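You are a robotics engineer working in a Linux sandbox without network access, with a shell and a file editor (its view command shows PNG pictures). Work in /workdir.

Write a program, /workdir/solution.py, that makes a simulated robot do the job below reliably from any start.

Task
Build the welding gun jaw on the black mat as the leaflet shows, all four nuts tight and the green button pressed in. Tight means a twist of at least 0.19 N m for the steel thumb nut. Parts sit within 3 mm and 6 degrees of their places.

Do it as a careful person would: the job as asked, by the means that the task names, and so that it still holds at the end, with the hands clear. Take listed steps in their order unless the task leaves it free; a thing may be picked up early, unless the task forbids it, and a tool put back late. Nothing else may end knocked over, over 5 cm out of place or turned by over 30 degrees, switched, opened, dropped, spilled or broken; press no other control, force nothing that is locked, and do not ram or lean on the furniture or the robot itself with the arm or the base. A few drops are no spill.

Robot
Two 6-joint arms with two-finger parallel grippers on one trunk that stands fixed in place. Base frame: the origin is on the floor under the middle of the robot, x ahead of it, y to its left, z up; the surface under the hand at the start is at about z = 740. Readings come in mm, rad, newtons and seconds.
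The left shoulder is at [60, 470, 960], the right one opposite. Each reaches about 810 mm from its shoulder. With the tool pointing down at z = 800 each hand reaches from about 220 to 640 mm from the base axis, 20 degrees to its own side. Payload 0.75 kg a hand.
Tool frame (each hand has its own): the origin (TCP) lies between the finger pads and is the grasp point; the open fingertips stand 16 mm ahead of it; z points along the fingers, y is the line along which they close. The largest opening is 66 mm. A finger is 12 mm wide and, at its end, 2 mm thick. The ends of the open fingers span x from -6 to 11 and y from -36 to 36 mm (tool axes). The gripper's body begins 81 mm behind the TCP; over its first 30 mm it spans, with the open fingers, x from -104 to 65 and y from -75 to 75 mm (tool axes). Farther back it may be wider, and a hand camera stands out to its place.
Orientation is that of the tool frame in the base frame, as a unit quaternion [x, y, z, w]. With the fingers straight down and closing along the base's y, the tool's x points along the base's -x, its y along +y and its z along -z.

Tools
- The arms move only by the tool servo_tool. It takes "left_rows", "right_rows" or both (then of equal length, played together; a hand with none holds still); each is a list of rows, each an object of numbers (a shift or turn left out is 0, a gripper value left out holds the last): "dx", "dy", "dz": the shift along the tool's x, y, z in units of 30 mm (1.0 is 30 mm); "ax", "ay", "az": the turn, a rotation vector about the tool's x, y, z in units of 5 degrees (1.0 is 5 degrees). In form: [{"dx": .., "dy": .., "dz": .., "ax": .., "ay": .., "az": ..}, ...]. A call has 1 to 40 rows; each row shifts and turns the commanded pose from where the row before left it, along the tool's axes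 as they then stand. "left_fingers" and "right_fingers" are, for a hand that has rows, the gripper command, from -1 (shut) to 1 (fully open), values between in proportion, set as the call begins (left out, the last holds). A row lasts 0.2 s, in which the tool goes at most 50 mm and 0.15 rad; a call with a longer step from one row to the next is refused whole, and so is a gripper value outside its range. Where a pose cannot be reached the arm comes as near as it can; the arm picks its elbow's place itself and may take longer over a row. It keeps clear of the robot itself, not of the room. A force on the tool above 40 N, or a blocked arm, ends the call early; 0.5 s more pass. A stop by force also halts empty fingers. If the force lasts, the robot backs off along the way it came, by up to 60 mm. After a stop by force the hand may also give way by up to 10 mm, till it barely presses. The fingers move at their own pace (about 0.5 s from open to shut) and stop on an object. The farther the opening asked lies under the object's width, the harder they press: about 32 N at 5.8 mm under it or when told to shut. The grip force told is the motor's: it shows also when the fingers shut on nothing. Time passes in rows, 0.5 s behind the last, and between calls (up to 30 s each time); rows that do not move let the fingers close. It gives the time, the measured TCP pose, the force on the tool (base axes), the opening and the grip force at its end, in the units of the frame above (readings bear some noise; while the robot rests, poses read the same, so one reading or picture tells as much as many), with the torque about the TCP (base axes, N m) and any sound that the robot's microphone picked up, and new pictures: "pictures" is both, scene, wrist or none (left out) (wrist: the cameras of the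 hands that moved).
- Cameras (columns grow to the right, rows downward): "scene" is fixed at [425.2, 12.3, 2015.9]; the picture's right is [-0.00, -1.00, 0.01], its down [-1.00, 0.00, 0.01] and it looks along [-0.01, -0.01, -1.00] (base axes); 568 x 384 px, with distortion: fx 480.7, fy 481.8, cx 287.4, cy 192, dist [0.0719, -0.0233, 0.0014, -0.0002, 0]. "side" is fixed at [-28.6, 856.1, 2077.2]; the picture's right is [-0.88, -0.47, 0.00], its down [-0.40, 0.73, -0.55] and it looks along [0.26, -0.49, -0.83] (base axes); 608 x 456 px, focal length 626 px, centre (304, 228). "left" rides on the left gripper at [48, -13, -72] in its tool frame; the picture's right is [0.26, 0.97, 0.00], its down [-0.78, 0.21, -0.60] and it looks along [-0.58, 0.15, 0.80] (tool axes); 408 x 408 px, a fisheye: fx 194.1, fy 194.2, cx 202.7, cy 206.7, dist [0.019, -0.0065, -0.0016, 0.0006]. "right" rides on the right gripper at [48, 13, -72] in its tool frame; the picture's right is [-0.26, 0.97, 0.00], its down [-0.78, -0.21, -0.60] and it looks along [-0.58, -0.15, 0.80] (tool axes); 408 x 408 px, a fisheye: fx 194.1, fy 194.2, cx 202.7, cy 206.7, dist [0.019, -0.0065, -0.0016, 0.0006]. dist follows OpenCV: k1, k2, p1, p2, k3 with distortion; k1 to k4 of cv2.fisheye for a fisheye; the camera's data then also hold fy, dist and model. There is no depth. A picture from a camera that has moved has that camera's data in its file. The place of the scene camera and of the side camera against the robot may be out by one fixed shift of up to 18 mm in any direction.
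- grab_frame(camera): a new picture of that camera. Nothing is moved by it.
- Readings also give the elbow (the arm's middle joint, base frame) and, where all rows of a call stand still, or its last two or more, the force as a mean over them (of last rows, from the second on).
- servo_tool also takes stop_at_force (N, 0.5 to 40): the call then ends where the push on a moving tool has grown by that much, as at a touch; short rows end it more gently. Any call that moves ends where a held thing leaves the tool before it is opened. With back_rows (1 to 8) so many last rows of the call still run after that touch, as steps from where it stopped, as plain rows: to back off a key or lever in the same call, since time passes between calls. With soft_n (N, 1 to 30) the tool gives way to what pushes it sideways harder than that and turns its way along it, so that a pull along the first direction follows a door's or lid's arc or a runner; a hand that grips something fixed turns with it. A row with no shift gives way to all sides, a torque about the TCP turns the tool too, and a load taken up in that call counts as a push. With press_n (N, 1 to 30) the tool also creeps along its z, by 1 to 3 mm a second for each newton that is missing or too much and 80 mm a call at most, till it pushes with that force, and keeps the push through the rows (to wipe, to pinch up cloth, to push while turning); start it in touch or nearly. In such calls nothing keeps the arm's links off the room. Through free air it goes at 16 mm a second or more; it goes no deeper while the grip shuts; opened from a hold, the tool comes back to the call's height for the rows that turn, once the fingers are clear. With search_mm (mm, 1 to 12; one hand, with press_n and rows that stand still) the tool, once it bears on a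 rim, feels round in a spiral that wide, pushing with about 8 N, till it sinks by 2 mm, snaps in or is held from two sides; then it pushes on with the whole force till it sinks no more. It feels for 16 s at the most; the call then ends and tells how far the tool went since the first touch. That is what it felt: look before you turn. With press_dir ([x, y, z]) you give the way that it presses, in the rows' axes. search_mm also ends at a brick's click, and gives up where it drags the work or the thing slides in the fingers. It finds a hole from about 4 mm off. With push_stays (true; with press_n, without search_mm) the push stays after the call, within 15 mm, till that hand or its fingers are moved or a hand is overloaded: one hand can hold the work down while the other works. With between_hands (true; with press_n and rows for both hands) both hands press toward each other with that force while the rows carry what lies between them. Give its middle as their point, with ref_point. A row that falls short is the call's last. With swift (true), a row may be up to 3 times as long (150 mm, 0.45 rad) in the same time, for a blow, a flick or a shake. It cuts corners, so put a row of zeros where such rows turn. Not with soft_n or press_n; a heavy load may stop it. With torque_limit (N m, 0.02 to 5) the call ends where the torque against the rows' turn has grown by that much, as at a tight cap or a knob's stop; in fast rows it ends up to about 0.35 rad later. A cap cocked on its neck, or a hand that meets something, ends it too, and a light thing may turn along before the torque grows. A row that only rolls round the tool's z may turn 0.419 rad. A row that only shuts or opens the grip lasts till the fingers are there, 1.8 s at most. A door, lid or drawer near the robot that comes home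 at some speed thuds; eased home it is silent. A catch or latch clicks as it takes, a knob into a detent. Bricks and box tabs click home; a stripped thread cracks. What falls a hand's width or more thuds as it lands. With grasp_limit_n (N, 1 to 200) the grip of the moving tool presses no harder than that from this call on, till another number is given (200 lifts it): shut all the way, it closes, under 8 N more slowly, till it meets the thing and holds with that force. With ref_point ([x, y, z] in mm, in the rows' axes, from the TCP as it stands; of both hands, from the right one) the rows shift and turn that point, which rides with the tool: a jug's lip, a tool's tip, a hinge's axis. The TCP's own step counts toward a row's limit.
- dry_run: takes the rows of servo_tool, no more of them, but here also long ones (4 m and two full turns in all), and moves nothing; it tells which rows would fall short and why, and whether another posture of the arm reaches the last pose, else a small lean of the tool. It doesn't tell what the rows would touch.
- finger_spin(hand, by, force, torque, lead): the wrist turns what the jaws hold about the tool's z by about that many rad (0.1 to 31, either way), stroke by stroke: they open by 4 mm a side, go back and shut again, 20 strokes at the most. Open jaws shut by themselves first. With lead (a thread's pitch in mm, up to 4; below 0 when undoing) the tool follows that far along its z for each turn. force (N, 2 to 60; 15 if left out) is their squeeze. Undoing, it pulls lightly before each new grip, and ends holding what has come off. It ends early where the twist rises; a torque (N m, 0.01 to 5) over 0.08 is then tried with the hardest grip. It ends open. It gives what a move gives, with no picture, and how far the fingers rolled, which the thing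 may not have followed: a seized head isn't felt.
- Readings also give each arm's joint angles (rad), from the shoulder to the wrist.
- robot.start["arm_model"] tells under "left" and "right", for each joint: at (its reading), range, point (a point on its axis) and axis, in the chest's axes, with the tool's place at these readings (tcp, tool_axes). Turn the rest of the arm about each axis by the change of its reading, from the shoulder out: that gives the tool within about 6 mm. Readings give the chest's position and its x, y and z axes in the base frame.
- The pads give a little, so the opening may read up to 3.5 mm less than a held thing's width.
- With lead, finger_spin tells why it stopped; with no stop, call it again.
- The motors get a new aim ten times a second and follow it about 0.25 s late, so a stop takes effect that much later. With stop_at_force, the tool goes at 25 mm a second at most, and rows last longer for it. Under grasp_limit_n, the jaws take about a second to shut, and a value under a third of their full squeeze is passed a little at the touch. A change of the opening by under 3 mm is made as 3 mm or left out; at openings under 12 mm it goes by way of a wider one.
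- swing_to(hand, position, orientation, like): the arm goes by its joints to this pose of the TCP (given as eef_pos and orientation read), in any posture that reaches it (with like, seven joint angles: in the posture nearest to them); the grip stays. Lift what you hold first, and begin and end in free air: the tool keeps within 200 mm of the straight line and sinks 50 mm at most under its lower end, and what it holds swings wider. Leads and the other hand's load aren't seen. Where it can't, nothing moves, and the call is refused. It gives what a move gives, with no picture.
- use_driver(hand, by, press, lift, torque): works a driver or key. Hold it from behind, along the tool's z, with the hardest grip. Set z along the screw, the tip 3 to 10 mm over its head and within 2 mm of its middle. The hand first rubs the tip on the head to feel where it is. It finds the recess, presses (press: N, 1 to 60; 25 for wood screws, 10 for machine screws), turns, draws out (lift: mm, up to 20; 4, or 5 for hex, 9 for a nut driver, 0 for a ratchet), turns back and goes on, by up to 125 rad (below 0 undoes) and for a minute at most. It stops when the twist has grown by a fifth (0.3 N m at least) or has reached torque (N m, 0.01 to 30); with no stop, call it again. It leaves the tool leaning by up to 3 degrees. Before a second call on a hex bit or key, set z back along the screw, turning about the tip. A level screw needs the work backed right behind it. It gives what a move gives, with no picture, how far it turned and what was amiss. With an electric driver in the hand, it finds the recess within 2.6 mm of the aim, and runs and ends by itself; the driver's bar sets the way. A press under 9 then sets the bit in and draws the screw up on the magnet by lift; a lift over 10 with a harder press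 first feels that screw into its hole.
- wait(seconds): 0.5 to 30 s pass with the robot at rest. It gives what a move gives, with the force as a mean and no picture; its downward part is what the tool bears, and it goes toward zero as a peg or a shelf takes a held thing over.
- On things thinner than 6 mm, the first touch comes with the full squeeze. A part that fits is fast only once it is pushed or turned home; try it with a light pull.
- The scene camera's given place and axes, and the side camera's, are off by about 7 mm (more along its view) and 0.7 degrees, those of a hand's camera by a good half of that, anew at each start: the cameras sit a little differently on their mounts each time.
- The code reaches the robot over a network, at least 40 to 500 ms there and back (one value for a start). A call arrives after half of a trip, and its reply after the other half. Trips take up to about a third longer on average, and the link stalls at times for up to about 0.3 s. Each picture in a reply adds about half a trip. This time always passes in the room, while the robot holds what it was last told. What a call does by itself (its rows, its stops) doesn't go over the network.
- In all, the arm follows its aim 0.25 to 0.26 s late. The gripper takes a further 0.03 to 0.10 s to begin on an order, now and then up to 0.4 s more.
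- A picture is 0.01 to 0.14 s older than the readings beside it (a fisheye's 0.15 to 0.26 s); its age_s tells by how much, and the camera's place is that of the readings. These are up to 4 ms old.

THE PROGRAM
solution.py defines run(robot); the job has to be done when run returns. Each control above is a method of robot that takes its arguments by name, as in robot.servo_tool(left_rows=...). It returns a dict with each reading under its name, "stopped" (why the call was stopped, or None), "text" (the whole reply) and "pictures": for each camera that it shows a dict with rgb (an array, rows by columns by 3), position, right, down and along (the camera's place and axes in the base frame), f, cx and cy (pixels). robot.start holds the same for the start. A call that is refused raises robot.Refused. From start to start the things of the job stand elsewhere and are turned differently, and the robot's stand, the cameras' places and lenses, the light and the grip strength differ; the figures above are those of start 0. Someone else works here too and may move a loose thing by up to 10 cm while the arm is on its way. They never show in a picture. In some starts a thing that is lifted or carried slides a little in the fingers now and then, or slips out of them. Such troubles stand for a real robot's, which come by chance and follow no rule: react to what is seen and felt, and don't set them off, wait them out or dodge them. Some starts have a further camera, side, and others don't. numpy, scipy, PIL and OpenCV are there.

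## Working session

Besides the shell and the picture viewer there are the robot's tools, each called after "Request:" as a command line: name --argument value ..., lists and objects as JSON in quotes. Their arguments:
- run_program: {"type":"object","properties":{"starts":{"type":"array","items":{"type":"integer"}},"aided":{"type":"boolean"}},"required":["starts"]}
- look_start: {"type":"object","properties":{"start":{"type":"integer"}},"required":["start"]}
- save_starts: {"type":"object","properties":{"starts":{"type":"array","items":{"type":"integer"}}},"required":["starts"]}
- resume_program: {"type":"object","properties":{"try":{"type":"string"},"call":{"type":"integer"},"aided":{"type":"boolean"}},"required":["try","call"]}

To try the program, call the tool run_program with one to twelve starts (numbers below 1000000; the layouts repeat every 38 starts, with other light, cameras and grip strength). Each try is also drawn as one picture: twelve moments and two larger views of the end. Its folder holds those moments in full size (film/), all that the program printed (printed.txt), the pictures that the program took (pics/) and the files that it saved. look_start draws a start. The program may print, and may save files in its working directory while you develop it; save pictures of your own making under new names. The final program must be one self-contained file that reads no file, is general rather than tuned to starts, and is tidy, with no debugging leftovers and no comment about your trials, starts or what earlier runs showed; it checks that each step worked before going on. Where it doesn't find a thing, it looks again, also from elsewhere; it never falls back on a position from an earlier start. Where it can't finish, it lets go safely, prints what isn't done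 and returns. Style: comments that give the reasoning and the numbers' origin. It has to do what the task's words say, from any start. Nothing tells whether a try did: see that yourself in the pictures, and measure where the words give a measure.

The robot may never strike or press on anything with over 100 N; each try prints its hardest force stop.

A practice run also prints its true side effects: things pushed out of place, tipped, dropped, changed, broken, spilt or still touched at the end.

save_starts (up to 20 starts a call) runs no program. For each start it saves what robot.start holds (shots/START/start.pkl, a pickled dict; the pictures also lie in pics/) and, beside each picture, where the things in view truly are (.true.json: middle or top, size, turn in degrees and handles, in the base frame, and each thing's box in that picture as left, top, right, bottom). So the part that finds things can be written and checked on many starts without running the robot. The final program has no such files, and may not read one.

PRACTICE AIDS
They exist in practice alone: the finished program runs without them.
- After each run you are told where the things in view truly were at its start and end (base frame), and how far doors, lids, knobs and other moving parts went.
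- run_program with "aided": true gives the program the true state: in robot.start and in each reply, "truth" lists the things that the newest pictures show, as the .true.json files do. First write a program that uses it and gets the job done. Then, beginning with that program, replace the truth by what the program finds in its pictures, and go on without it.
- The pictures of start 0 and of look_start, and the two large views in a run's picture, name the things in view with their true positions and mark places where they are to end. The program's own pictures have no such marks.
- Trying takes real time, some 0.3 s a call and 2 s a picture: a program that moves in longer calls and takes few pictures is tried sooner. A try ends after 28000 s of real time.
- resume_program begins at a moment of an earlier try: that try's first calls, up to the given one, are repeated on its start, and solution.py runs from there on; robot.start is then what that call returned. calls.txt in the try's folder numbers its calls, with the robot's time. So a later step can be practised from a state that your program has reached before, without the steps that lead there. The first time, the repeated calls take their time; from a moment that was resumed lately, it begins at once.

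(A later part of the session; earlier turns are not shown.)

View /workdir/v/a.png

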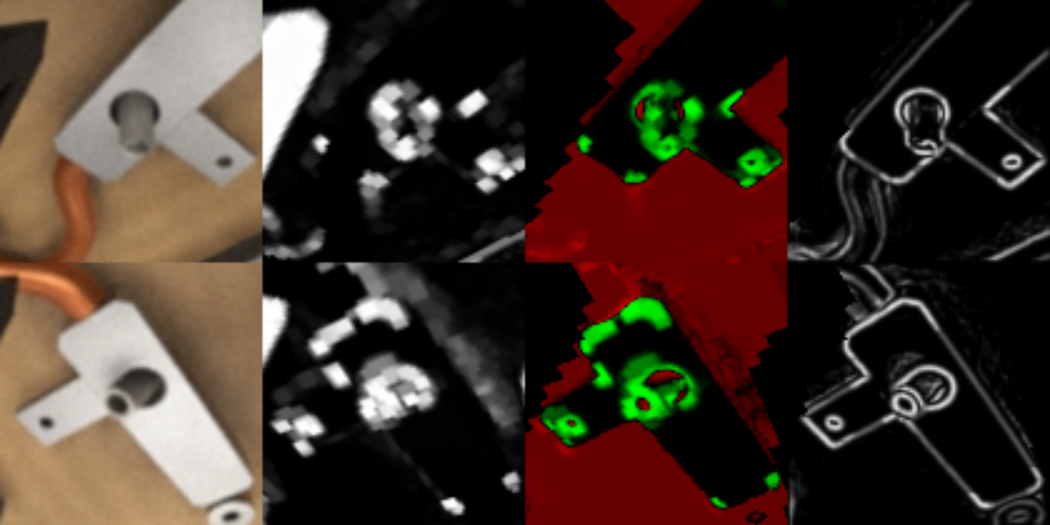

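```bash
cd /workdir && wc -l src/*.py && cat src/g_finder.py
```

```text
   252 src/a_geometry.py
   155 src/b_camera.py
   131 src/c_parts.py
   222 src/d_belief.py
   335 src/e_arm.py
   122 src/f_eyes.py
   575 src/g_finder.py
   281 src/h_planner.py
   360 src/i_hands.py
   705 src/j_build.py
    12 src/k_main.py
  3150 total


# ----------------------------------------------------------------------------------------------
# Finding things whose places are not known
# ----------------------------------------------------------------------------------------------
def wood_colour(views):
    """The bench is most of what a hand's camera sees below it, and the only large thing of its hue."""
    colours = np.vstack([log_colours(view.rgb[20:200:4, 60:350:4]).reshape(-1, 3) for view in views])
    return np.median(colours[(abs(colours[:, :2] - (0.26, -0.37)) < (0.18, 0.23)).all(1) & (colours[:, 2] > 4.2)], 0)


def tints(rgb, wood):
    """Colours as PAINTS has them; taking off the wood's removes the camera's cast and exposure."""
    return log_colours(rgb) - wood.astype(np.float32)


def likeness(tint, paint, shade=1.0):
    """0 to 1: how well colours suit a paint, from full light to this much of the way to shade."""
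    lit, shaded, scatter = np.array(PAINTS[paint], np.float32)
    off, way = (tint - lit) / scatter, (shaded - lit) / scatter * np.float32(shade)
    off -= np.clip(off @ way / (way @ way), 0, 1)[..., None] * way
    return 1 / (1 + (np.einsum("...i,...i", off, off) / 6) ** 2)


class Sheet:
    """A picture as it falls on the bench's plane, where every solid's image is convex."""
    CELL, HALF = 2.0, 165

    def __init__(self, view):
        self.view, self.eye = view, view.eye.copy()
        steps = np.arange(-self.HALF, self.HALF) * self.CELL
        points = np.stack(np.broadcast_arrays(self.eye[0] + steps[:, None], self.eye[1] + steps, TABLE), -1)
        pixels = view.pixels(points).astype(np.float32)
        self.rgb = cv2.remap(cv2.GaussianBlur(view.rgb, (3, 3), 0.6), pixels, None, cv2.INTER_LINEAR)
        free = view.sees(points[::3, ::3].reshape(-1, 3)).reshape(len(steps) // 3, -1).astype(np.uint8)
        free = cv2.erode(cv2.resize(free, self.rgb.shape[:2], interpolation=cv2.INTER_NEAREST), np.ones((13, 13)))
        # Slanting views are coarse and see less behind things.
        self.weight = (free * np.clip(1.15 - (np.hypot(steps[:, None], steps) / steps[-1]) ** 2 * 1.15, 0, 1)).astype(np.float32)
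        self.odd = self.blind = self.pale = None  # see mark_odd

    def channel(self, name):
        if name == "edges":
            return edge_field(self.rgb.astype(np.float32) @ View.MIX.T, lambda slope: self.view.clarity(0.7 * slope))
        tint = tints(self.rgb, self.view.arm.wood)
        if name == "bores":  # dark spots up to about 12 mm wide, with something bright on both sides in every direction
            bars = np.ones((1, 9)), np.ones((9, 1)), np.eye(7), np.eye(7)[::-1]
            rim = np.min([cv2.morphologyEx(tint[..., 2], cv2.MORPH_CLOSE, bar.astype(np.uint8)) for bar in bars], 0)
            return cv2.GaussianBlur(np.clip(np.minimum(rim - tint[..., 2] - 0.1, rim + 0.25) / 0.4, 0, 1), (0, 0), 1.3)
        return likeness(tint, name)

    def cells(self, points, parts=1):
        """Where points show, as (column, row), in these parts of a cell."""
        stretch = (self.eye[2] - TABLE) / np.maximum(self.eye[2] - points[:, 2:], 20)
        return np.rint(parts * ((points[:, 1::-1] - self.eye[1::-1]) * stretch / self.CELL + self.HALF)).astype(np.int32)

    def mark_odd(self, things, bench):
        """Marks the colours and edges that the known things don't account for."""
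        size, near = self.weight.shape, np.ones((3, 3))
        faces, labels, lines = [None, ("wood", 1.0)], np.zeros(size, np.uint8), np.zeros((*size, 3), np.float32)
        cv2.fillConvexPoly(labels, self.cells(bench), 1)
        rim = cv2.polylines(np.zeros(size, np.uint8), [self.cells(bench)], True, 1, 7)
        for a, b in zip(self.cells(bench), np.roll(self.cells(bench), 1, 0)):
            cv2.line(lines, tuple(map(int, a)), tuple(map(int, b)), (*map(float, doubled(unit((b - a)[::-1] * (1.0, -1)))), 0), 7)
        things = [t for t in things if norm((t.middle - self.eye)[:2]) < self.HALF * self.CELL + t.shape.radius]
        pieces = [(apply(t.T, np.vstack([p.skin[:, :3], p.creases[:, :3]])), p, t.kind) for t in things for p in t.shape.pieces]
        blind = np.zeros(size, np.uint8)
        for points, piece, kind in sorted(pieces, key=lambda entry: entry[0][:, 2].max() + (entry[1].paint == "hole")):
            outline = cv2.convexHull(self.cells(points))
            if piece.paint == "hole":
                cv2.fillConvexPoly(labels, cv2.convexHull(self.cells(points[points[:, 2] > points[:, 2].max() - 1.5])), 0)
            elif len(piece.limbs) or kind in (LEAFLET, CYLINDER):  # round metal has highlights and mirror images all over
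                cv2.fillConvexPoly(labels if kind is TRAY else blind, outline, int(kind is not TRAY))
            else:
                top = cv2.convexHull(self.cells(points[points[:, 2] > points[:, 2].max() - 1.5]))
                for polygon, face in ((outline, (piece.paint, 1.3)), (top, (piece.paint, 0.45))):
                    faces += [face] * (face not in faces)
                    cv2.fillConvexPoly(labels, polygon, faces.index(face))
        for thing in things:
            known = self.view.lines_of(thing.shape, thing.T)
            ends = [self.cells(known["points"] + 4 * way * known["tangents"]) for way in (-1, 1)]
            across = unit(np.diff([self.cells(known["points"] + way * known["tangents"], 100) for way in (-1, 1)], axis=0)[0][:, ::-1] * (1, -1))
            for a, b, direction in zip(*ends, doubled(across)):
                cv2.line(lines, tuple(map(int, a)), tuple(map(int, b)), (*map(float, direction), 1), 3)
        tint, field = tints(self.rgb, self.view.arm.wood), self.channel("edges")
        explained = cv2.dilate((labels == 0).astype(np.float32), near)
        for label, face in enumerate(faces[1:], 1):
            explained = np.maximum(explained, likeness(tint, *face) * cv2.dilate((labels == label).astype(np.uint8), near))
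        # An edge is accounted for by a known line that runs nearby in the same direction.
        edges = np.maximum(norm(field) - 1.3 * np.maximum((field * lines[..., :2]).sum(-1), 0), 0)
        self.blind = cv2.dilate(blind, near)
        odd = np.maximum((1 - explained) * (1 - 0.5 * lines[..., 2]) * (1 - 0.7 * rim), cv2.dilate(edges, np.ones((2, 2))))
        self.odd = (odd * (1 - self.blind)).astype(np.float32)
        # Before bare metal, or whatever lies beyond the bench, white need not stand out by its colour.
        self.pale = rim | np.isin(labels, [0] + [label for label, face in enumerate(faces) if face and face[0] == "steel"])


class Relief:
    """What several pictures show at each place of the bench and each height above it."""
    CORNER, SIZE = np.array([150.0, -660]), (345, 700)  # all that the hands can reach

    def __init__(self, views):
        self.sheets = [Sheet(view) for view in views]
        self.layers = {}

    def gather(self, images, level):
        total = np.zeros(self.SIZE + images[0].shape[2:], np.float32)
        for sheet, image in zip(self.sheets, images):
            shrink = 1 - level / (sheet.eye[2] - TABLE)
            row, column = (sheet.eye[:2] - self.CORNER) / Sheet.CELL - Sheet.HALF * shrink
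            total += cv2.warpAffine(image, np.array([[shrink, 0, column], [0, shrink, row]]), self.SIZE[::-1])
        return total

    def layer(self, name, level, doubt=0.1):
        """A channel's mean over the pictures that see a place, with a prior of this weight for 'nothing there'."""
        if (name, level) not in self.layers:
            if name == "seen":
                self.layers[name, level] = self.gather([sheet.weight for sheet in self.sheets], level)
            else:
                images = [(sheet.channel(name).T * sheet.weight.T).T for sheet in self.sheets]
                self.layers[name, level] = (self.gather(images, level).T / (self.layer("seen", level).T + doubt)).T
        return self.layers[name, level]

    def places(self, cells):
        return self.CORNER + np.asarray(cells) * Sheet.CELL

    def cells(self, points):
        return np.rint((points[:, 1::-1] - self.CORNER[::-1]) / Sheet.CELL).astype(np.int32)

    def bench(self):
        """The corners of the bench top as far as it shows."""
        wood = cv2.morphologyEx((self.layer("wood", 0) > 0.45).astype(np.uint8), cv2.MORPH_OPEN, np.ones((7, 7)))
        corners = self.places(cv2.convexHull(np.argwhere(wood).astype(np.int32))[:, 0])
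        return np.c_[corners, np.full(len(corners), TABLE)]

    def draw(self, layer, anchors, paint, known, random, count=30000):
        """Poses (x, y, yaw) that lay one of anchors on a place of their paint that no known thing takes."""
        free = np.zeros(self.SIZE, np.uint8)
        cv2.fillConvexPoly(free, self.cells(self.bench()), 1)
        for thing in known:
            for piece in thing.shape.pieces[:1] if thing.kind in (TRAY, LEAFLET) else thing.shape.pieces:
                if thing.kind in (TRAY, LEAFLET) or piece.paint == paint != "black":
                    cv2.fillConvexPoly(free, cv2.convexHull(self.cells(apply(thing.T, piece.skin[:, :3]))), 0)
        cells = np.argwhere(free & (cv2.blur(layer, (3, 3)) > 0.45))
        if not len(cells):
            return np.zeros((0, 3))
        yaws = random.uniform(-np.pi, np.pi, count)
        arms = np.exp(1j * yaws) * (random.choice(anchors, count)[:, :2] @ (1, 1j))
        return np.c_[self.places(random.choice(cells, count)) - np.c_[arms.real, arms.imag], yaws]

    def search(self, kind, R, level, random, known, beside=None):
        """Likely poses (score, T) of a large thing that rests with rotation R on this level, off the known things."""
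        T = shifted(pose(R=R), -Z * ((kind.shape.cloud @ R[2]).min() - level))
        skin, paints = apply(T, kind.shape.skin[:, :3]), kind.shape.paint
        eye = apply(inverse(T), Z * 1e4)
        up = (kind.shape.skin[:, 3:] @ R[2] > 0.45) & (skin[:, 2] < level + 43) & ~kind.shape.hides(kind.shape.skin[:, :3], eye)
        lines = kind.shape.lines(eye)
        lines = some(lines, lines["facing"] & ~kind.shape.hides(lines["points"], eye) & (abs(lines["tangents"] @ R[2]) < 0.5))
        points, across = apply(T, lines["points"]), unit(np.cross(lines["tangents"] @ R.T, Z))
        lines = some(dict(points=points, across=across, outward=unit(lines["outward"] @ R.T * (1, 1, 0))), points[:, 2] < level + 43)
        # Probes: (layer, points, directions of edges or None, weight). The layers are made at one height each.
        height = lambda points: int(4 * round(np.median(points[:, 2]) / 4))
        pick = random.permutation(len(lines["points"]))[:70]
        probes = [("edges", lines["points"][pick], lines["across"][pick], 1.2)]
        for paint in set(paints[up]):
            probes.append((paint, random.permutation(skin[up & (paints == paint)])[:30], None, (paints[up] == paint).mean() ** 0.5))
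        main, anchors = max(probes[1:], key=lambda probe: probe[3])[:2]
        ring = lines["points"][pick] + 7 * lines["outward"][pick]
        ring = ring[~kind.shape.hides(apply(inverse(T), ring * (1, 1, 0)), eye, 3)]
        probes.append((beside, ring, None, 0.7) if beside else (main, ring, None, -0.7))
        layers = [self.layer(name, height(points)) for name, points, _, _ in probes]

        def score(poses, blur):
            total, (c, s) = 0, np.array([np.cos(poses[:, 2:]), np.sin(poses[:, 2:])], np.float32)
            for layer, (_, points, across, weight) in zip(layers, probes):
                x, y = points[:, :2].T.astype(np.float32) / Sheet.CELL
                origin = ((poses[:, :2] - self.CORNER) / Sheet.CELL).astype(np.float32)
                values = cv2.remap(cv2.GaussianBlur(layer, (0, 0), blur), origin[:, 1:] + s * x + c * y, origin[:, :1] + c * x - s * y, cv2.INTER_LINEAR)
                if across is not None:  # the sheets' columns run along y, their rows along x
                    values = blur * (values * doubled(np.stack([s * across[:, 0] + c * across[:, 1], c * across[:, 0] - s * across[:, 1]], -1))).sum(-1)
                total = total + weight * values.mean(1)
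            return total / sum(max(probe[3], 0) for probe in probes)

        poses = self.draw(self.layer(main, height(anchors)), anchors, main, known, random)
        if not len(poses):
            return []
        for blur, keep, jitter in ((2.5, 400, 7), (2, 300, 4), (1.5, 200, 2.5), (1, 100, 1.2), (1, 60, 0)):
            scores = score(poses, blur)
            order = np.argsort(-scores)
            # One survivor for each neighbourhood of poses, so that the second best place stays in the race.
            _, first = np.unique(np.floor(poses[order] / (12, 12, 0.25)), axis=0, return_index=True)
            best = order[np.sort(first)[:keep]]
            noise = random.normal(size=(25, len(best), 3)) * jitter * (1, 1, 1.5 / kind.shape.radius)
            noise[0] = 0
            found, poses = poses[best], (poses[best] + noise).reshape(-1, 3)
        distinct = []
        for merit, (x, y, yaw) in zip(scores[best], found):
            U = flat_pose(x, y, TABLE, yaw) @ T
            if all(norm(gap(U, other) * [1, 1, 1, 50, 50, 50]) > 20 for _, other in distinct):
                distinct.append((merit, U))
        return distinct[:6]


class Glance:
    """The part of a picture round one place, for trying out what small thing might be there."""
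    HALF = 52

    def __init__(self, sheet, place):
        view = self.view = sheet.view
        self.scale = min(1.0, 1.1 * norm(place - view.eye) / view.focal[0])  # close pictures are scaled down to about 1 px a mm
        self.centre = view.pixels(place)
        steps = np.arange(-self.HALF, self.HALF + 1) / self.scale
        pixels = (self.centre + np.stack(np.meshgrid(steps, steps), -1)).astype(np.float32)
        rgb = cv2.remap(view.rgb, pixels, None, cv2.INTER_LINEAR)
        self.tint = tints(rgb, view.arm.wood)
        self.edges = cv2.GaussianBlur(edge_field(rgb.astype(np.float32) @ View.MIX.T, view.clarity), (3, 3), 0.5)
        cells = ((view.on_level(pixels, TABLE) - sheet.eye)[..., 1::-1] / Sheet.CELL + Sheet.HALF).astype(np.float32)
        self.odd = cv2.remap(cv2.dilate(sheet.odd, np.ones((2, 2))), cells, None, cv2.INTER_LINEAR)
        self.free, self.pale = (cv2.remap(image, cells, None, cv2.INTER_NEAREST) > 0 for image in (sheet.weight, sheet.pale))
        self.edges *= (self.free * (0.35 + 0.65 * cv2.dilate(self.odd, np.ones((5, 5)))))[..., None]
        self.paints = {}

    def spot(self, points):
        return (self.view.pixels(points) - self.centre) * self.scale + self.HALF

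    def paint(self, name, standing):
        """How much each pixel's colour speaks for a thing of this paint."""
        if (name, standing) not in self.paints:
< truncated lines 241-361 >
...y in (-29, 29) if strip.middle[2] > TABLE + 12]
        vacant = lambda T: kind is MAT or self.overlap(kind, T) < 0.12 and all(
            norm((twin.middle - apply(T, kind.shape.middle))[:2]) > 20 for twin in self.all(kind))
        guesses = sorted((guess for guess in guesses if vacant(guess[1])), key=lambda guess: -guess[0])
        level = RESTING + spread((3.5, 3.5, 0), (0, 0, 2))
        tried = []
        for merit, T in guesses[:6]:
            if merit > max(0.05, 0.7 * guesses[0][0]):
                # First as lying level; only if that fits badly as leaning on something.
                for handicap, covariance in ((0, level), (0.06, self.LOOSE), (0.08, 9 * self.LOOSE))[:3 if kind in MOVABLE else 1]:
                    thing = self.put(kind, T, about_middle(kind, T, covariance))
                    match = self.fit(self.facing(thing, views, 4), [thing])
                    self.forget(thing)
                    found = nudged(T, match.steps.reshape(-1, 6).mean(0)) if match and handicap else T
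                    if match and vacant(found):
                        tried.append((match.share() + 0.6 * merit - handicap, match.share(), found, self.LOOSE if handicap else level))
                    if not match or match.share() > 0.75:
                        break
        _, share, T, covariance = max(tried, key=lambda entry: entry[0], default=(0, 0, None, None))
        if share < (0.3 if kind is RACK else 0.5):  # the rack is only kept clear of
            return None
        thing = self.put(kind, T, about_middle(kind, T, covariance))
        match = self.fit(self.facing(thing, views, 6), [thing])
        match.keep()
        thing.sure = kind is not RACK
        return thing

    def find_furniture(self):
        """Finds the large things in the first round of pictures, each find steadying the pictures for the next."""
        if not self.find_base(self.views):
            return False
        for kinds in ((MAT,), (TRAY, STRAIGHT, HOOKED), (TOP, STRIP, STRIP, CYLINDER), (TRAY, STRAIGHT, HOOKED, TOP, STRIP, CYLINDER, RACK)):
            if RACK in kinds:
                self.start_over()
            else:
                self.settle([view for view in self.views if TOP in kinds or view.arm.side == "left"])
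            steadied = {view.arm for view in self.views if view.used}
            views = [view for view in self.views if view.arm in steadied]
            relief = Relief(views)
            for kind in kinds:
                if self.lacking([kind]):
                    self.find_large(kind, relief, views)
        if self.lacking([MAT]):  # it lies under the plate, also where it doesn't show well
            self.put(MAT, self.one(BASE).T @ pose((124.5, 49.5, -2.2)), RESTING).sure = False
        self.find_leaflet(relief)
        self.bench = relief.bench()
        return True

    def supports(self, place, radius=9):
        """The heights above the bench of what a small thing at this place could stand on, or in."""
        around = np.vstack([place * (1, 1, 0), place * (1, 1, 0) + radius * circle(Z, 6)])
        heights = np.arange(62, -1, -0.5)
        column = (around[:, None] + (TABLE + heights[:, None]) * Z).reshape(-1, 3)
        solid = np.zeros(len(column), bool)
        levels = set()
        for thing in self.things:
            if thing.kind not in (LEAFLET, *SMALL) and norm((thing.middle - place)[:2]) < thing.shape.radius + radius:
                solid |= thing.shape.depth(apply(inverse(thing.T), column)) < 0
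                for x, y, z0, z1, _ in thing.shape.bores:
                    if norm((apply(thing.T, (x, y, z1)) - place)[:2]) < radius:
                        levels |= {thing.T[2, 3] - TABLE + z for z in (z0, z0 + 5)}
        solid[len(heights) - 1::len(heights)] = True
        levels |= set(heights[solid.reshape(len(around), -1).argmax(1)])
        levels = sorted(levels)
        return [level for k, level in enumerate(levels) if k == 0 or level - levels[k - 1] > 1.4]

    def peaks(self, relief, images, levels, tallest, least):
        """The places (x, y, z) over the bench at which images, one for each sheet, agree best; the clearest first."""
        ground = Ground([thing for thing in self.things if thing.kind not in (*SMALL, LEAFLET)])
        floor = ground.under(relief.places(np.argwhere(np.ones(relief.SIZE))), 12).reshape(relief.SIZE) - TABLE
        weights = [sheet.weight * (1 - sheet.blind) for sheet in relief.sheets]
        images = [image * weight for image, weight in zip(images, weights)]
        # Nothing floats, and what is higher than 70 mm is the robot's platform.
        layers = [relief.gather(images, level) / (relief.gather(weights, level) + 0.35) * (level < floor + tallest) * (floor < 70) for level in levels]
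        best, level = np.max(layers, 0), np.argmax(layers, 0)
        best *= cv2.erode(cv2.fillConvexPoly(np.zeros(relief.SIZE, np.uint8), relief.cells(self.bench), 1), np.ones((3, 3)))
        cells = np.argwhere((best >= cv2.dilate(best, np.ones((13, 13)))) & (best > least))
        return [np.r_[relief.places(cell), TABLE + levels[level[tuple(cell)]]] for cell in cells[np.argsort(-best[tuple(cells.T)])]]

    def guesses(self, glances, place, kinds, leaning):
        """(merit, kind, T) for each way in which a thing of these kinds could be at a place, best first.

        Those of the kinds in leaning may also lean on an edge or in a hole.
        """
        levels, edge_near, found = self.supports(place), len(self.supports(place) + self.supports(place, 20)) > 2, []
        for kind in kinds:
            steps = np.arange(-14, 15) * 2.0 if kind is WHITE_WASHER else np.arange(-12, 13, 1.5) if kind is SLEEVE else np.arange(-9, 10, 1.5)
            grid = np.array(list(itertools.product(steps, steps, np.array(levels) - levels[0])))
            if sum(np.maximum(glance.paint(kind.shape.paint[0], kind is SLEEVE)[36:-36, 36:-36], 0).sum() for glance in glances) < 6 * len(glances):
                continue
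            leans = (32, 60, 120, 148)[:4 - 2 * kind.two_faced] if kind in leaning and edge_near else ()
            for R in kind.rests + [rot(Y * lean * DEG) for lean in leans]:
                yaws = [0] if abs(R[2, 2]) > 0.99 else np.arange(0, 180 if kind.two_faced else 360, 30) * DEG
                best = []
                for yaw in yaws:
                    T = kind.resting(rot(Z * yaw) @ R, *place[:2], TABLE + levels[0])
                    merits = sum(glance.merits(kind, T, grid) for glance in glances)
                    best.append((merits.max(), kind, shifted(T, grid[merits.argmax()])))
                found.append(max(best, key=lambda guess: guess[0]))
        return sorted(found, key=lambda guess: -guess[0])

    def identify(self, sheets, place, kinds, leaning=(NUT,)):
        """What is at a place: (merit per picture, share of its lines seen, kind, T) for the likeliest answers."""
        others = [(t.shape, t.T) for t in self.things if t.kind is not MAT]
        top = max((TABLE + level + 4 for level in self.supports(place) if level < 30), default=0)
        around = np.r_[place[:2], max(place[2], top)] + 8 * np.vstack([circle(Z, 4), Z])
        sheets = [(sheet.view.sees(around, others).mean() ** 2 / norm(place - sheet.eye), sheet) for sheet in sheets]
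        sheets = [sheet for worth, sheet in sorted(sheets, key=lambda pair: -pair[0])[:4] if worth > 1 / 450]
        if not sheets:
            return []
        glances, answers = [Glance(sheet, place) for sheet in sheets], []
        guesses = [guess for guess in self.guesses(glances, place, kinds, leaning) if self.overlap(*guess[1:]) < 0.35]
        guesses = [guess for k, guess in enumerate(guesses) if sum(other[1] is guess[1] for other in guesses[:k]) < 4]
        for merit, kind, T in guesses[:6]:
            if merit > 0.5 * max(guesses[0][0], 0):
                upright = abs(T[2, 2]) > 0.99
                thing = self.put(kind, T, about_middle(kind, T, spread((1.2, 1.2, 1.5), (2, 2, 0) if upright else 9)))
                match = self.fit([sheet.view for sheet in sheets], [thing], least=3)
                self.forget(thing)
                if match:
                    T = nudged(T, match.steps.reshape(-1, 6).mean(0))
                    merit = sum(glance.merits(kind, T, np.zeros((1, 3)), others)[0] for glance in glances)
                    answers.append((merit / len(glances), match.share(), kind, T))
        return sorted(answers, key=lambda answer: -answer[0])

    def confirm(self, thing):
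        """Decides afresh, from the present close pictures, whether a small part is at its place and how it lies.

        If another kind of part is there instead, that one is added.
        """
        others = [other for other in self.things if other is not thing]
        sheets = [Sheet(view) for view in self.views]
        for sheet in sheets:
            sheet.mark_odd(others, self.bench)
        self.things.remove(thing)
        answers = self.identify(sheets, thing.middle, SMALL, SMALL)
        # From this near, a true part shows about 0.8 of its lines, and a chance likeness under 0.5.
        # A hole in bare metal looks like a pin's head, and one part too many has to be very plain.
        least = lambda kind: 40 if not self.lacking([kind]) else 25 if kind in (PIN, NUT) else 12
        expected = lambda merit, kind: kind is thing.kind and not thing.doubtful and merit > 25
        answers = sorted(((merit * share, kind, T) for merit, share, kind, T in answers if merit > least(kind) and self.has_room(kind, T)
                          and share > (0.4 if expected(merit, kind) else 0.5 if merit > 45 else 0.6)), key=lambda answer: -answer[0])
        self.things.append(thing)
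        if not answers:
            return False
        _, kind, T = next((answer for answer in answers if answer[1] is thing.kind and answer[0] > 0.65 * answers[0][0]), answers[0])
        found = thing if kind is thing.kind else self.put(kind, T, RESTING)
        # The bench's height is known better than a picture tells that of a part on it.
        above = apply(T, kind.shape.cloud)[:, 2].min() - TABLE
        on_bench = abs(above) < 2.5 and self.supports(apply(T, kind.shape.middle)) == [0]
        T = shifted(T, -above * on_bench * Z)
        found.reset(T, about_middle(kind, T, spread((1, 1, 0.3 if on_bench else 1), (1, 1, 0) if abs(T[2, 2]) > 0.99 else 4)))
        if found is not thing:
            self.things.remove(thing)
        if match := self.fit(self.views, [found], least=3):
            match.keep()
        if found is not thing:
            self.things.append(thing)
        found.doubtful = False
        return found is thing

    def turn_about(self, thing):
        """Settles on which side and which way round a thing with a square body lies; only its ends tell."""
        def share(T):
            thing.local = T
            match = self.fit(self.views, [thing], least=3)
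            return match.share() if match else 0

        centre = pose(thing.kind.centre)
        thing.local = max([thing.local @ centre @ pose(R=R @ rot(Z * turn)) @ inverse(centre) for R in thing.kind.rests for turn in (0, np.pi)], key=share)

    def has_room(self, kind, T):
        """Whether a small part could be at T among the known things."""
        middle, top = apply(T, kind.shape.middle), apply(T, kind.shape.cloud)[:, 2].max()
        mouths = [apply(thing.T, (x, y, z1)) for thing in self.all(*LARGE, TRAY) for x, y, _, z1, _ in thing.shape.bores]
        if any(norm((mouth - middle)[:2]) < 5 and top < mouth[2] + 2.5 for mouth in mouths):  # that is the dark hole itself
            return False
        if any(other is kind and norm(place - middle) < 8 for other, place in self.phantoms):
            return False
        return self.overlap(kind, T) < 0.3 and all(norm(thing.middle - middle) > 11 for thing in self.all(*SMALL) if not thing.built)

    def lacking(self, kinds):
        return [kind for kind in kinds for _ in range(kind.count - len(self.all(kind)))]

    def find_small(self, relief):
        """Adds the small parts that are lacking and show in a relief."""
        for sheet in relief.sheets:
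            sheet.mark_odd(self.things, self.bench)
        odd = self.peaks(relief, [cv2.GaussianBlur(sheet.odd, (0, 0), 2) for sheet in relief.sheets], (8, 16, 26, 36, 46, 56), 20, 0.22)[:40]
        # A white sleeve hardly shows before the tray or bare metal, but if it stands, the dark bore in its top does.
        bores = self.peaks(relief, [sheet.channel("bores") for sheet in relief.sheets], (30, 36, 42, 48, 56), 36, 0.2)
        bores = [place - 20 * Z for place in bores[:12]]
        lacking = set(self.lacking(SMALL))
        tries = [(place, lacking) for place in odd] + [(place, lacking & {SLEEVE}) for place in bores]
        # Washers hardly stand out of the tray, but its stands are made for them.
        tries += [(apply(tray.T, (x, y, 29)), lacking & {WHITE_WASHER, BROWN_WASHER}) for tray in self.all(TRAY) for x, y, _ in TRAY_STANDS]
        answers = [(*answer, k) for k, (place, kinds) in enumerate(tries) for answer in self.identify(relief.sheets, place, kinds)]
        explained, spare = set(), []
        for merit, share, kind, T, k in sorted(answers, key=lambda answer: -answer[0]):
            middle = apply(T, kind.shape.middle)
            doubtful = merit < 25 or share < 0.65 or kind is SLEEVE and len(self.supports(middle)) > 1  # a bright arm's hole looks alike
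            if share < 0.3 or k in explained or doubtful and any(norm(place - middle) < 14 for place in self.vacant) or not self.has_room(kind, T):
                continue
            if merit > 4 and self.lacking([kind]):
                thing = self.put(kind, T, about_middle(kind, T, spread(1, (1.5, 1.5, 0) if abs(T[2, 2]) > 0.99 else 5)))
                thing.sure, thing.doubtful = False, doubtful
                explained.add(k)
            elif merit > 0 and share > 0.8:  # worth a close look, should one of the others prove false
                spare.append(middle)
        if sum(not sleeve.doubtful for sleeve in self.all(SLEEVE)) < SLEEVE.count:
            odd[2:2] = self.unexplained(bores)[:5]
        self.unknown = self.unexplained(self.unexplained(spare)[:4] + odd + self.unknown)

    def unexplained(self, places):
        """Those of places that no small part, close look or earlier one of them accounts for."""
        accounted = [(thing.middle, thing.shape.radius + 4) for thing in self.all(*SMALL) if not thing.doubtful] + [(place, 14) for place in self.vacant]
        left = []
        for place in places:
            if all(norm((place - other)[:2]) > radius for other, radius in accounted):
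                left.append(place)
                accounted.append((place, 14))
        return left


def about_middle(kind, T, covariance):
    """The covariance of a pose whose turns are about the thing's middle, not its origin."""
    M = carry(-T[:3, :3] @ kind.shape.middle)
    return M @ covariance @ M.T
```

```bash
cd /workdir && sed -n 238,364p src/g_finder.py
```

```text
        lines = view.lines_of(shape, T)
        skin, slant = apply(T, shape.skin[:, :3]), (shape.skin[:, 3:] * unit(eye - shape.skin[:, :3])).sum(1)
        points = np.vstack([lines["points"], skin])
        shown = np.r_[np.ones(len(lines["points"]), bool), slant > 0.25] & ~shape.hides(apply(inverse(T), points), eye)
        if others:
            shown[shown] = view.sees(points[shown], others)
        lines, facing = some(lines, shown[:len(lines["points"])]), shown[len(lines["points"]):]
        per_mm = self.scale * view.focal[0] / norm(eye - shape.middle)
        _, normals, _ = view.across(lines["points"], lines["tangents"])
        lengths = 2.5 * per_mm * norm(np.cross(lines["tangents"], unit(lines["points"] - view.eye)))
        middle = apply(T, shape.middle)
        moves = (self.spot(middle + shifts) - self.spot(middle))[:, None]
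        total = (((View.sample(self.edges, self.spot(lines["points"]) + moves) * doubled(normals)).sum(-1) - 0.14) * lengths).sum(1)
        if facing.any():
            area = cv2.contourArea(cv2.convexHull(self.spot(skin).astype(np.float32))) * facing.sum() / (slant > 0.25).sum()
            paint = self.paint(shape.paint[0], kind is SLEEVE and abs(T[2, 2]) > 0.98)
            total += 0.13 * area * View.sample(paint, self.spot(skin[facing]) + moves) @ (slant[facing] / slant[facing].sum())
        return total


class Finder(Scene):
    LOOSE = spread((3, 3, 2.5), (2.5, 2.5, 2))

    def __init__(self):
        super().__init__()
        self.bench = None  # the corners of the bench top
        self.unknown = []  # places where something shows that is none of the known things
        self.vacant = []  # places where a close look has found no part
        self.phantoms = []  # (kind, place) of likenesses on which the fingers have shut without meeting anything
        self.ghosts = []  # what is yet to be built, and the way there

    def settle(self, views):
        """Steadies the views that show known things, the most telling ones first."""
        sure = [thing for thing in self.things if thing.sure]
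        amount = lambda view: sum(len(lines["points"]) for *_, lines in self.sightings(view, [t for t in sure if t not in view.used], 330))
        for count, view in sorted(((amount(view), view) for view in views), key=lambda pair: -pair[0]):
            if count > 30:
                self.steady(view)

    def start_over(self):
        """Fits all pictures anew to all that has been found, since early fits to few lines can have gone astray."""
        self.P[:] = 0
        for member in self.members:
            self.P[member.slot, member.slot] = member.prior
        for arm in {view.arm for view in self.views}:
            present = arm.q
            arm.tool.errors.values[:] = 0
            arm.tool.absorb(-arm.tool.rest)
            for view in self.views:
                if view.arm is arm:
                    arm.tool.moved_to(view.q)
                    view.frame.reset(np.eye(4), np.zeros((6, 6)), arm.camera)
                    view.frame.hang_on(None)
                    view.used = set()
            arm.tool.moved_to(present)
        self.settle(self.views)

    def facing(self, thing, views, most=6):
        """The views that show most of a thing."""
        seen = [(sum(1 / norm(lines["points"] - view.eye) ** 2), view) for v in views for view, _, lines in self.sightings(v, [thing])]
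        return [view for _, view in sorted(seen, key=lambda pair: -pair[0])[:most]]

    def find_base(self, views):
        """The first things to be found, in pictures whose poses are still several degrees off."""
        rough, tried = RESTING + spread((10, 10, 0.5), (0, 0, 3)), []
        for _, T in Relief(views).search(BASE, np.eye(3), 2, self.random, [], "black")[:4]:
            plate = self.put(BASE, T, rough)
            shares = [(self.fit([view], [plate]).share(), view) for view in self.facing(plate, views, 4)]
            self.forget(plate)
            if shares:
                tried.append((np.mean([share for share, _ in shares]), T, max(shares, key=lambda pair: pair[0])[1]))
        share, T, view = max(tried, key=lambda entry: entry[0], default=(0, None, None))
        if share > 0.55:
            plate = self.put(BASE, T, rough)
            plate.prior = RESTING + spread((3.5, 3.5, 0.5), (0, 0, 2))
            self.steady(view)
            self.settle(self.facing(plate, [other for other in views if other.arm is view.arm], 4))
        return share > 0.55

    def overlap(self, kind, T, leave_out=()):
        """The share of a thing that would lie inside known things."""
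        skin = kind.shape.skin[::1 + len(kind.shape.skin) // 300]
        points = apply(T, skin[:, :3] - 1.5 * skin[:, 3:])
        inside = np.zeros(len(points), bool)
        for thing in self.things:
            if thing not in leave_out and norm(thing.middle - apply(T, kind.shape.middle)) < thing.shape.radius + kind.shape.radius:
                inside |= thing.shape.sunk(apply(inverse(thing.T), points), 1)
        return inside.mean()

    def find_leaflet(self, relief):
        """The leaflet stands about a hand's width behind the mat, where the wood ends along a line of its width."""
        seen = relief.layer("seen", 0)
        wood = 2 * relief.layer("wood", 0) - seen / (seen + 0.1)  # 1 on wood, -1 off it, 0 where no picture shows
        probes = np.add.outer(np.arange(-245, 246, 10), 1j * np.array([-12, -4, 4, 12])).ravel()
        signs = np.where((abs(probes.real) < 210) & (probes.imag > 0), -1, 1)
        behind = apply(self.one(BASE).T, (105, 225, 0))[:2]
        best = np.r_[behind, heading(self.one(BASE).T)][None]
        for width in (1, 0.2, 0.05):
            poses = best[np.arange(9000) % len(best)] + self.random.uniform(-width, width, (9000, 3)) * (70, 190, 0.4)
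            cells = ((poses[:, :2] - relief.CORNER) @ (1, 1j) + np.exp(1j * poses[:, 2]) * probes[:, None]).T / Sheet.CELL
            scores = cv2.remap(wood, cells.imag.astype(np.float32), cells.real.astype(np.float32), cv2.INTER_LINEAR) @ signs
            best = poses[np.argsort(0.03 * norm(poses[:, :2] - behind) - scores)[:10]]
        self.put(LEAFLET, flat_pose(*best[0, :2], TABLE, best[0, 2]), RESTING).sure = False

    def find_large(self, kind, relief, views):
        """Looks for one more thing of a large kind."""
        guesses = [(merit, T) for R in kind.rests for level in ((0, 12) if kind is STRIP else (0,))
                   for merit, T in relief.search(kind, R, level, self.random, self.things, "wood" if kind is MAT else None)]
        if kind is RACK:  # its strips hide most of it, but tell where it may be
            guesses += [(0.5, flat_pose(*apply(strip.T, (0, y, 0))[:2], TABLE, heading(strip.T)))
                        for strip in self.all(STRIP) for y in (-29, 29) if strip.middle[2] > TABLE + 12]
        vacant = lambda T: kind is MAT or self.overlap(kind, T) < 0.12 and all(
            norm((twin.middle - apply(T, kind.shape.middle))[:2]) > 20 for twin in self.all(kind))
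        guesses = sorted((guess for guess in guesses if vacant(guess[1])), key=lambda guess: -guess[0])
        level = RESTING + spread((3.5, 3.5, 0), (0, 0, 2))
        tried = []
        for merit, T in guesses[:6]:
            if merit > max(0.05, 0.7 * guesses[0][0]):
                # First as lying level; only if that fits badly as leaning on something.
                for handicap, covariance in ((0, level), (0.06, self.LOOSE), (0.08, 9 * self.LOOSE))[:3 if kind in MOVABLE else 1]:
                    thing = self.put(kind, T, about_middle(kind, T, covariance))
                    match = self.fit(self.facing(thing, views, 4), [thing])
                    self.forget(thing)
                    found = nudged(T, match.steps.reshape(-1, 6).mean(0)) if match and handicap else T
                    if match and vacant(found):
                        tried.append((match.share() + 0.6 * merit - handicap, match.share(), found, self.LOOSE if handicap else level))
                    if not match or match.share() > 0.75:
```

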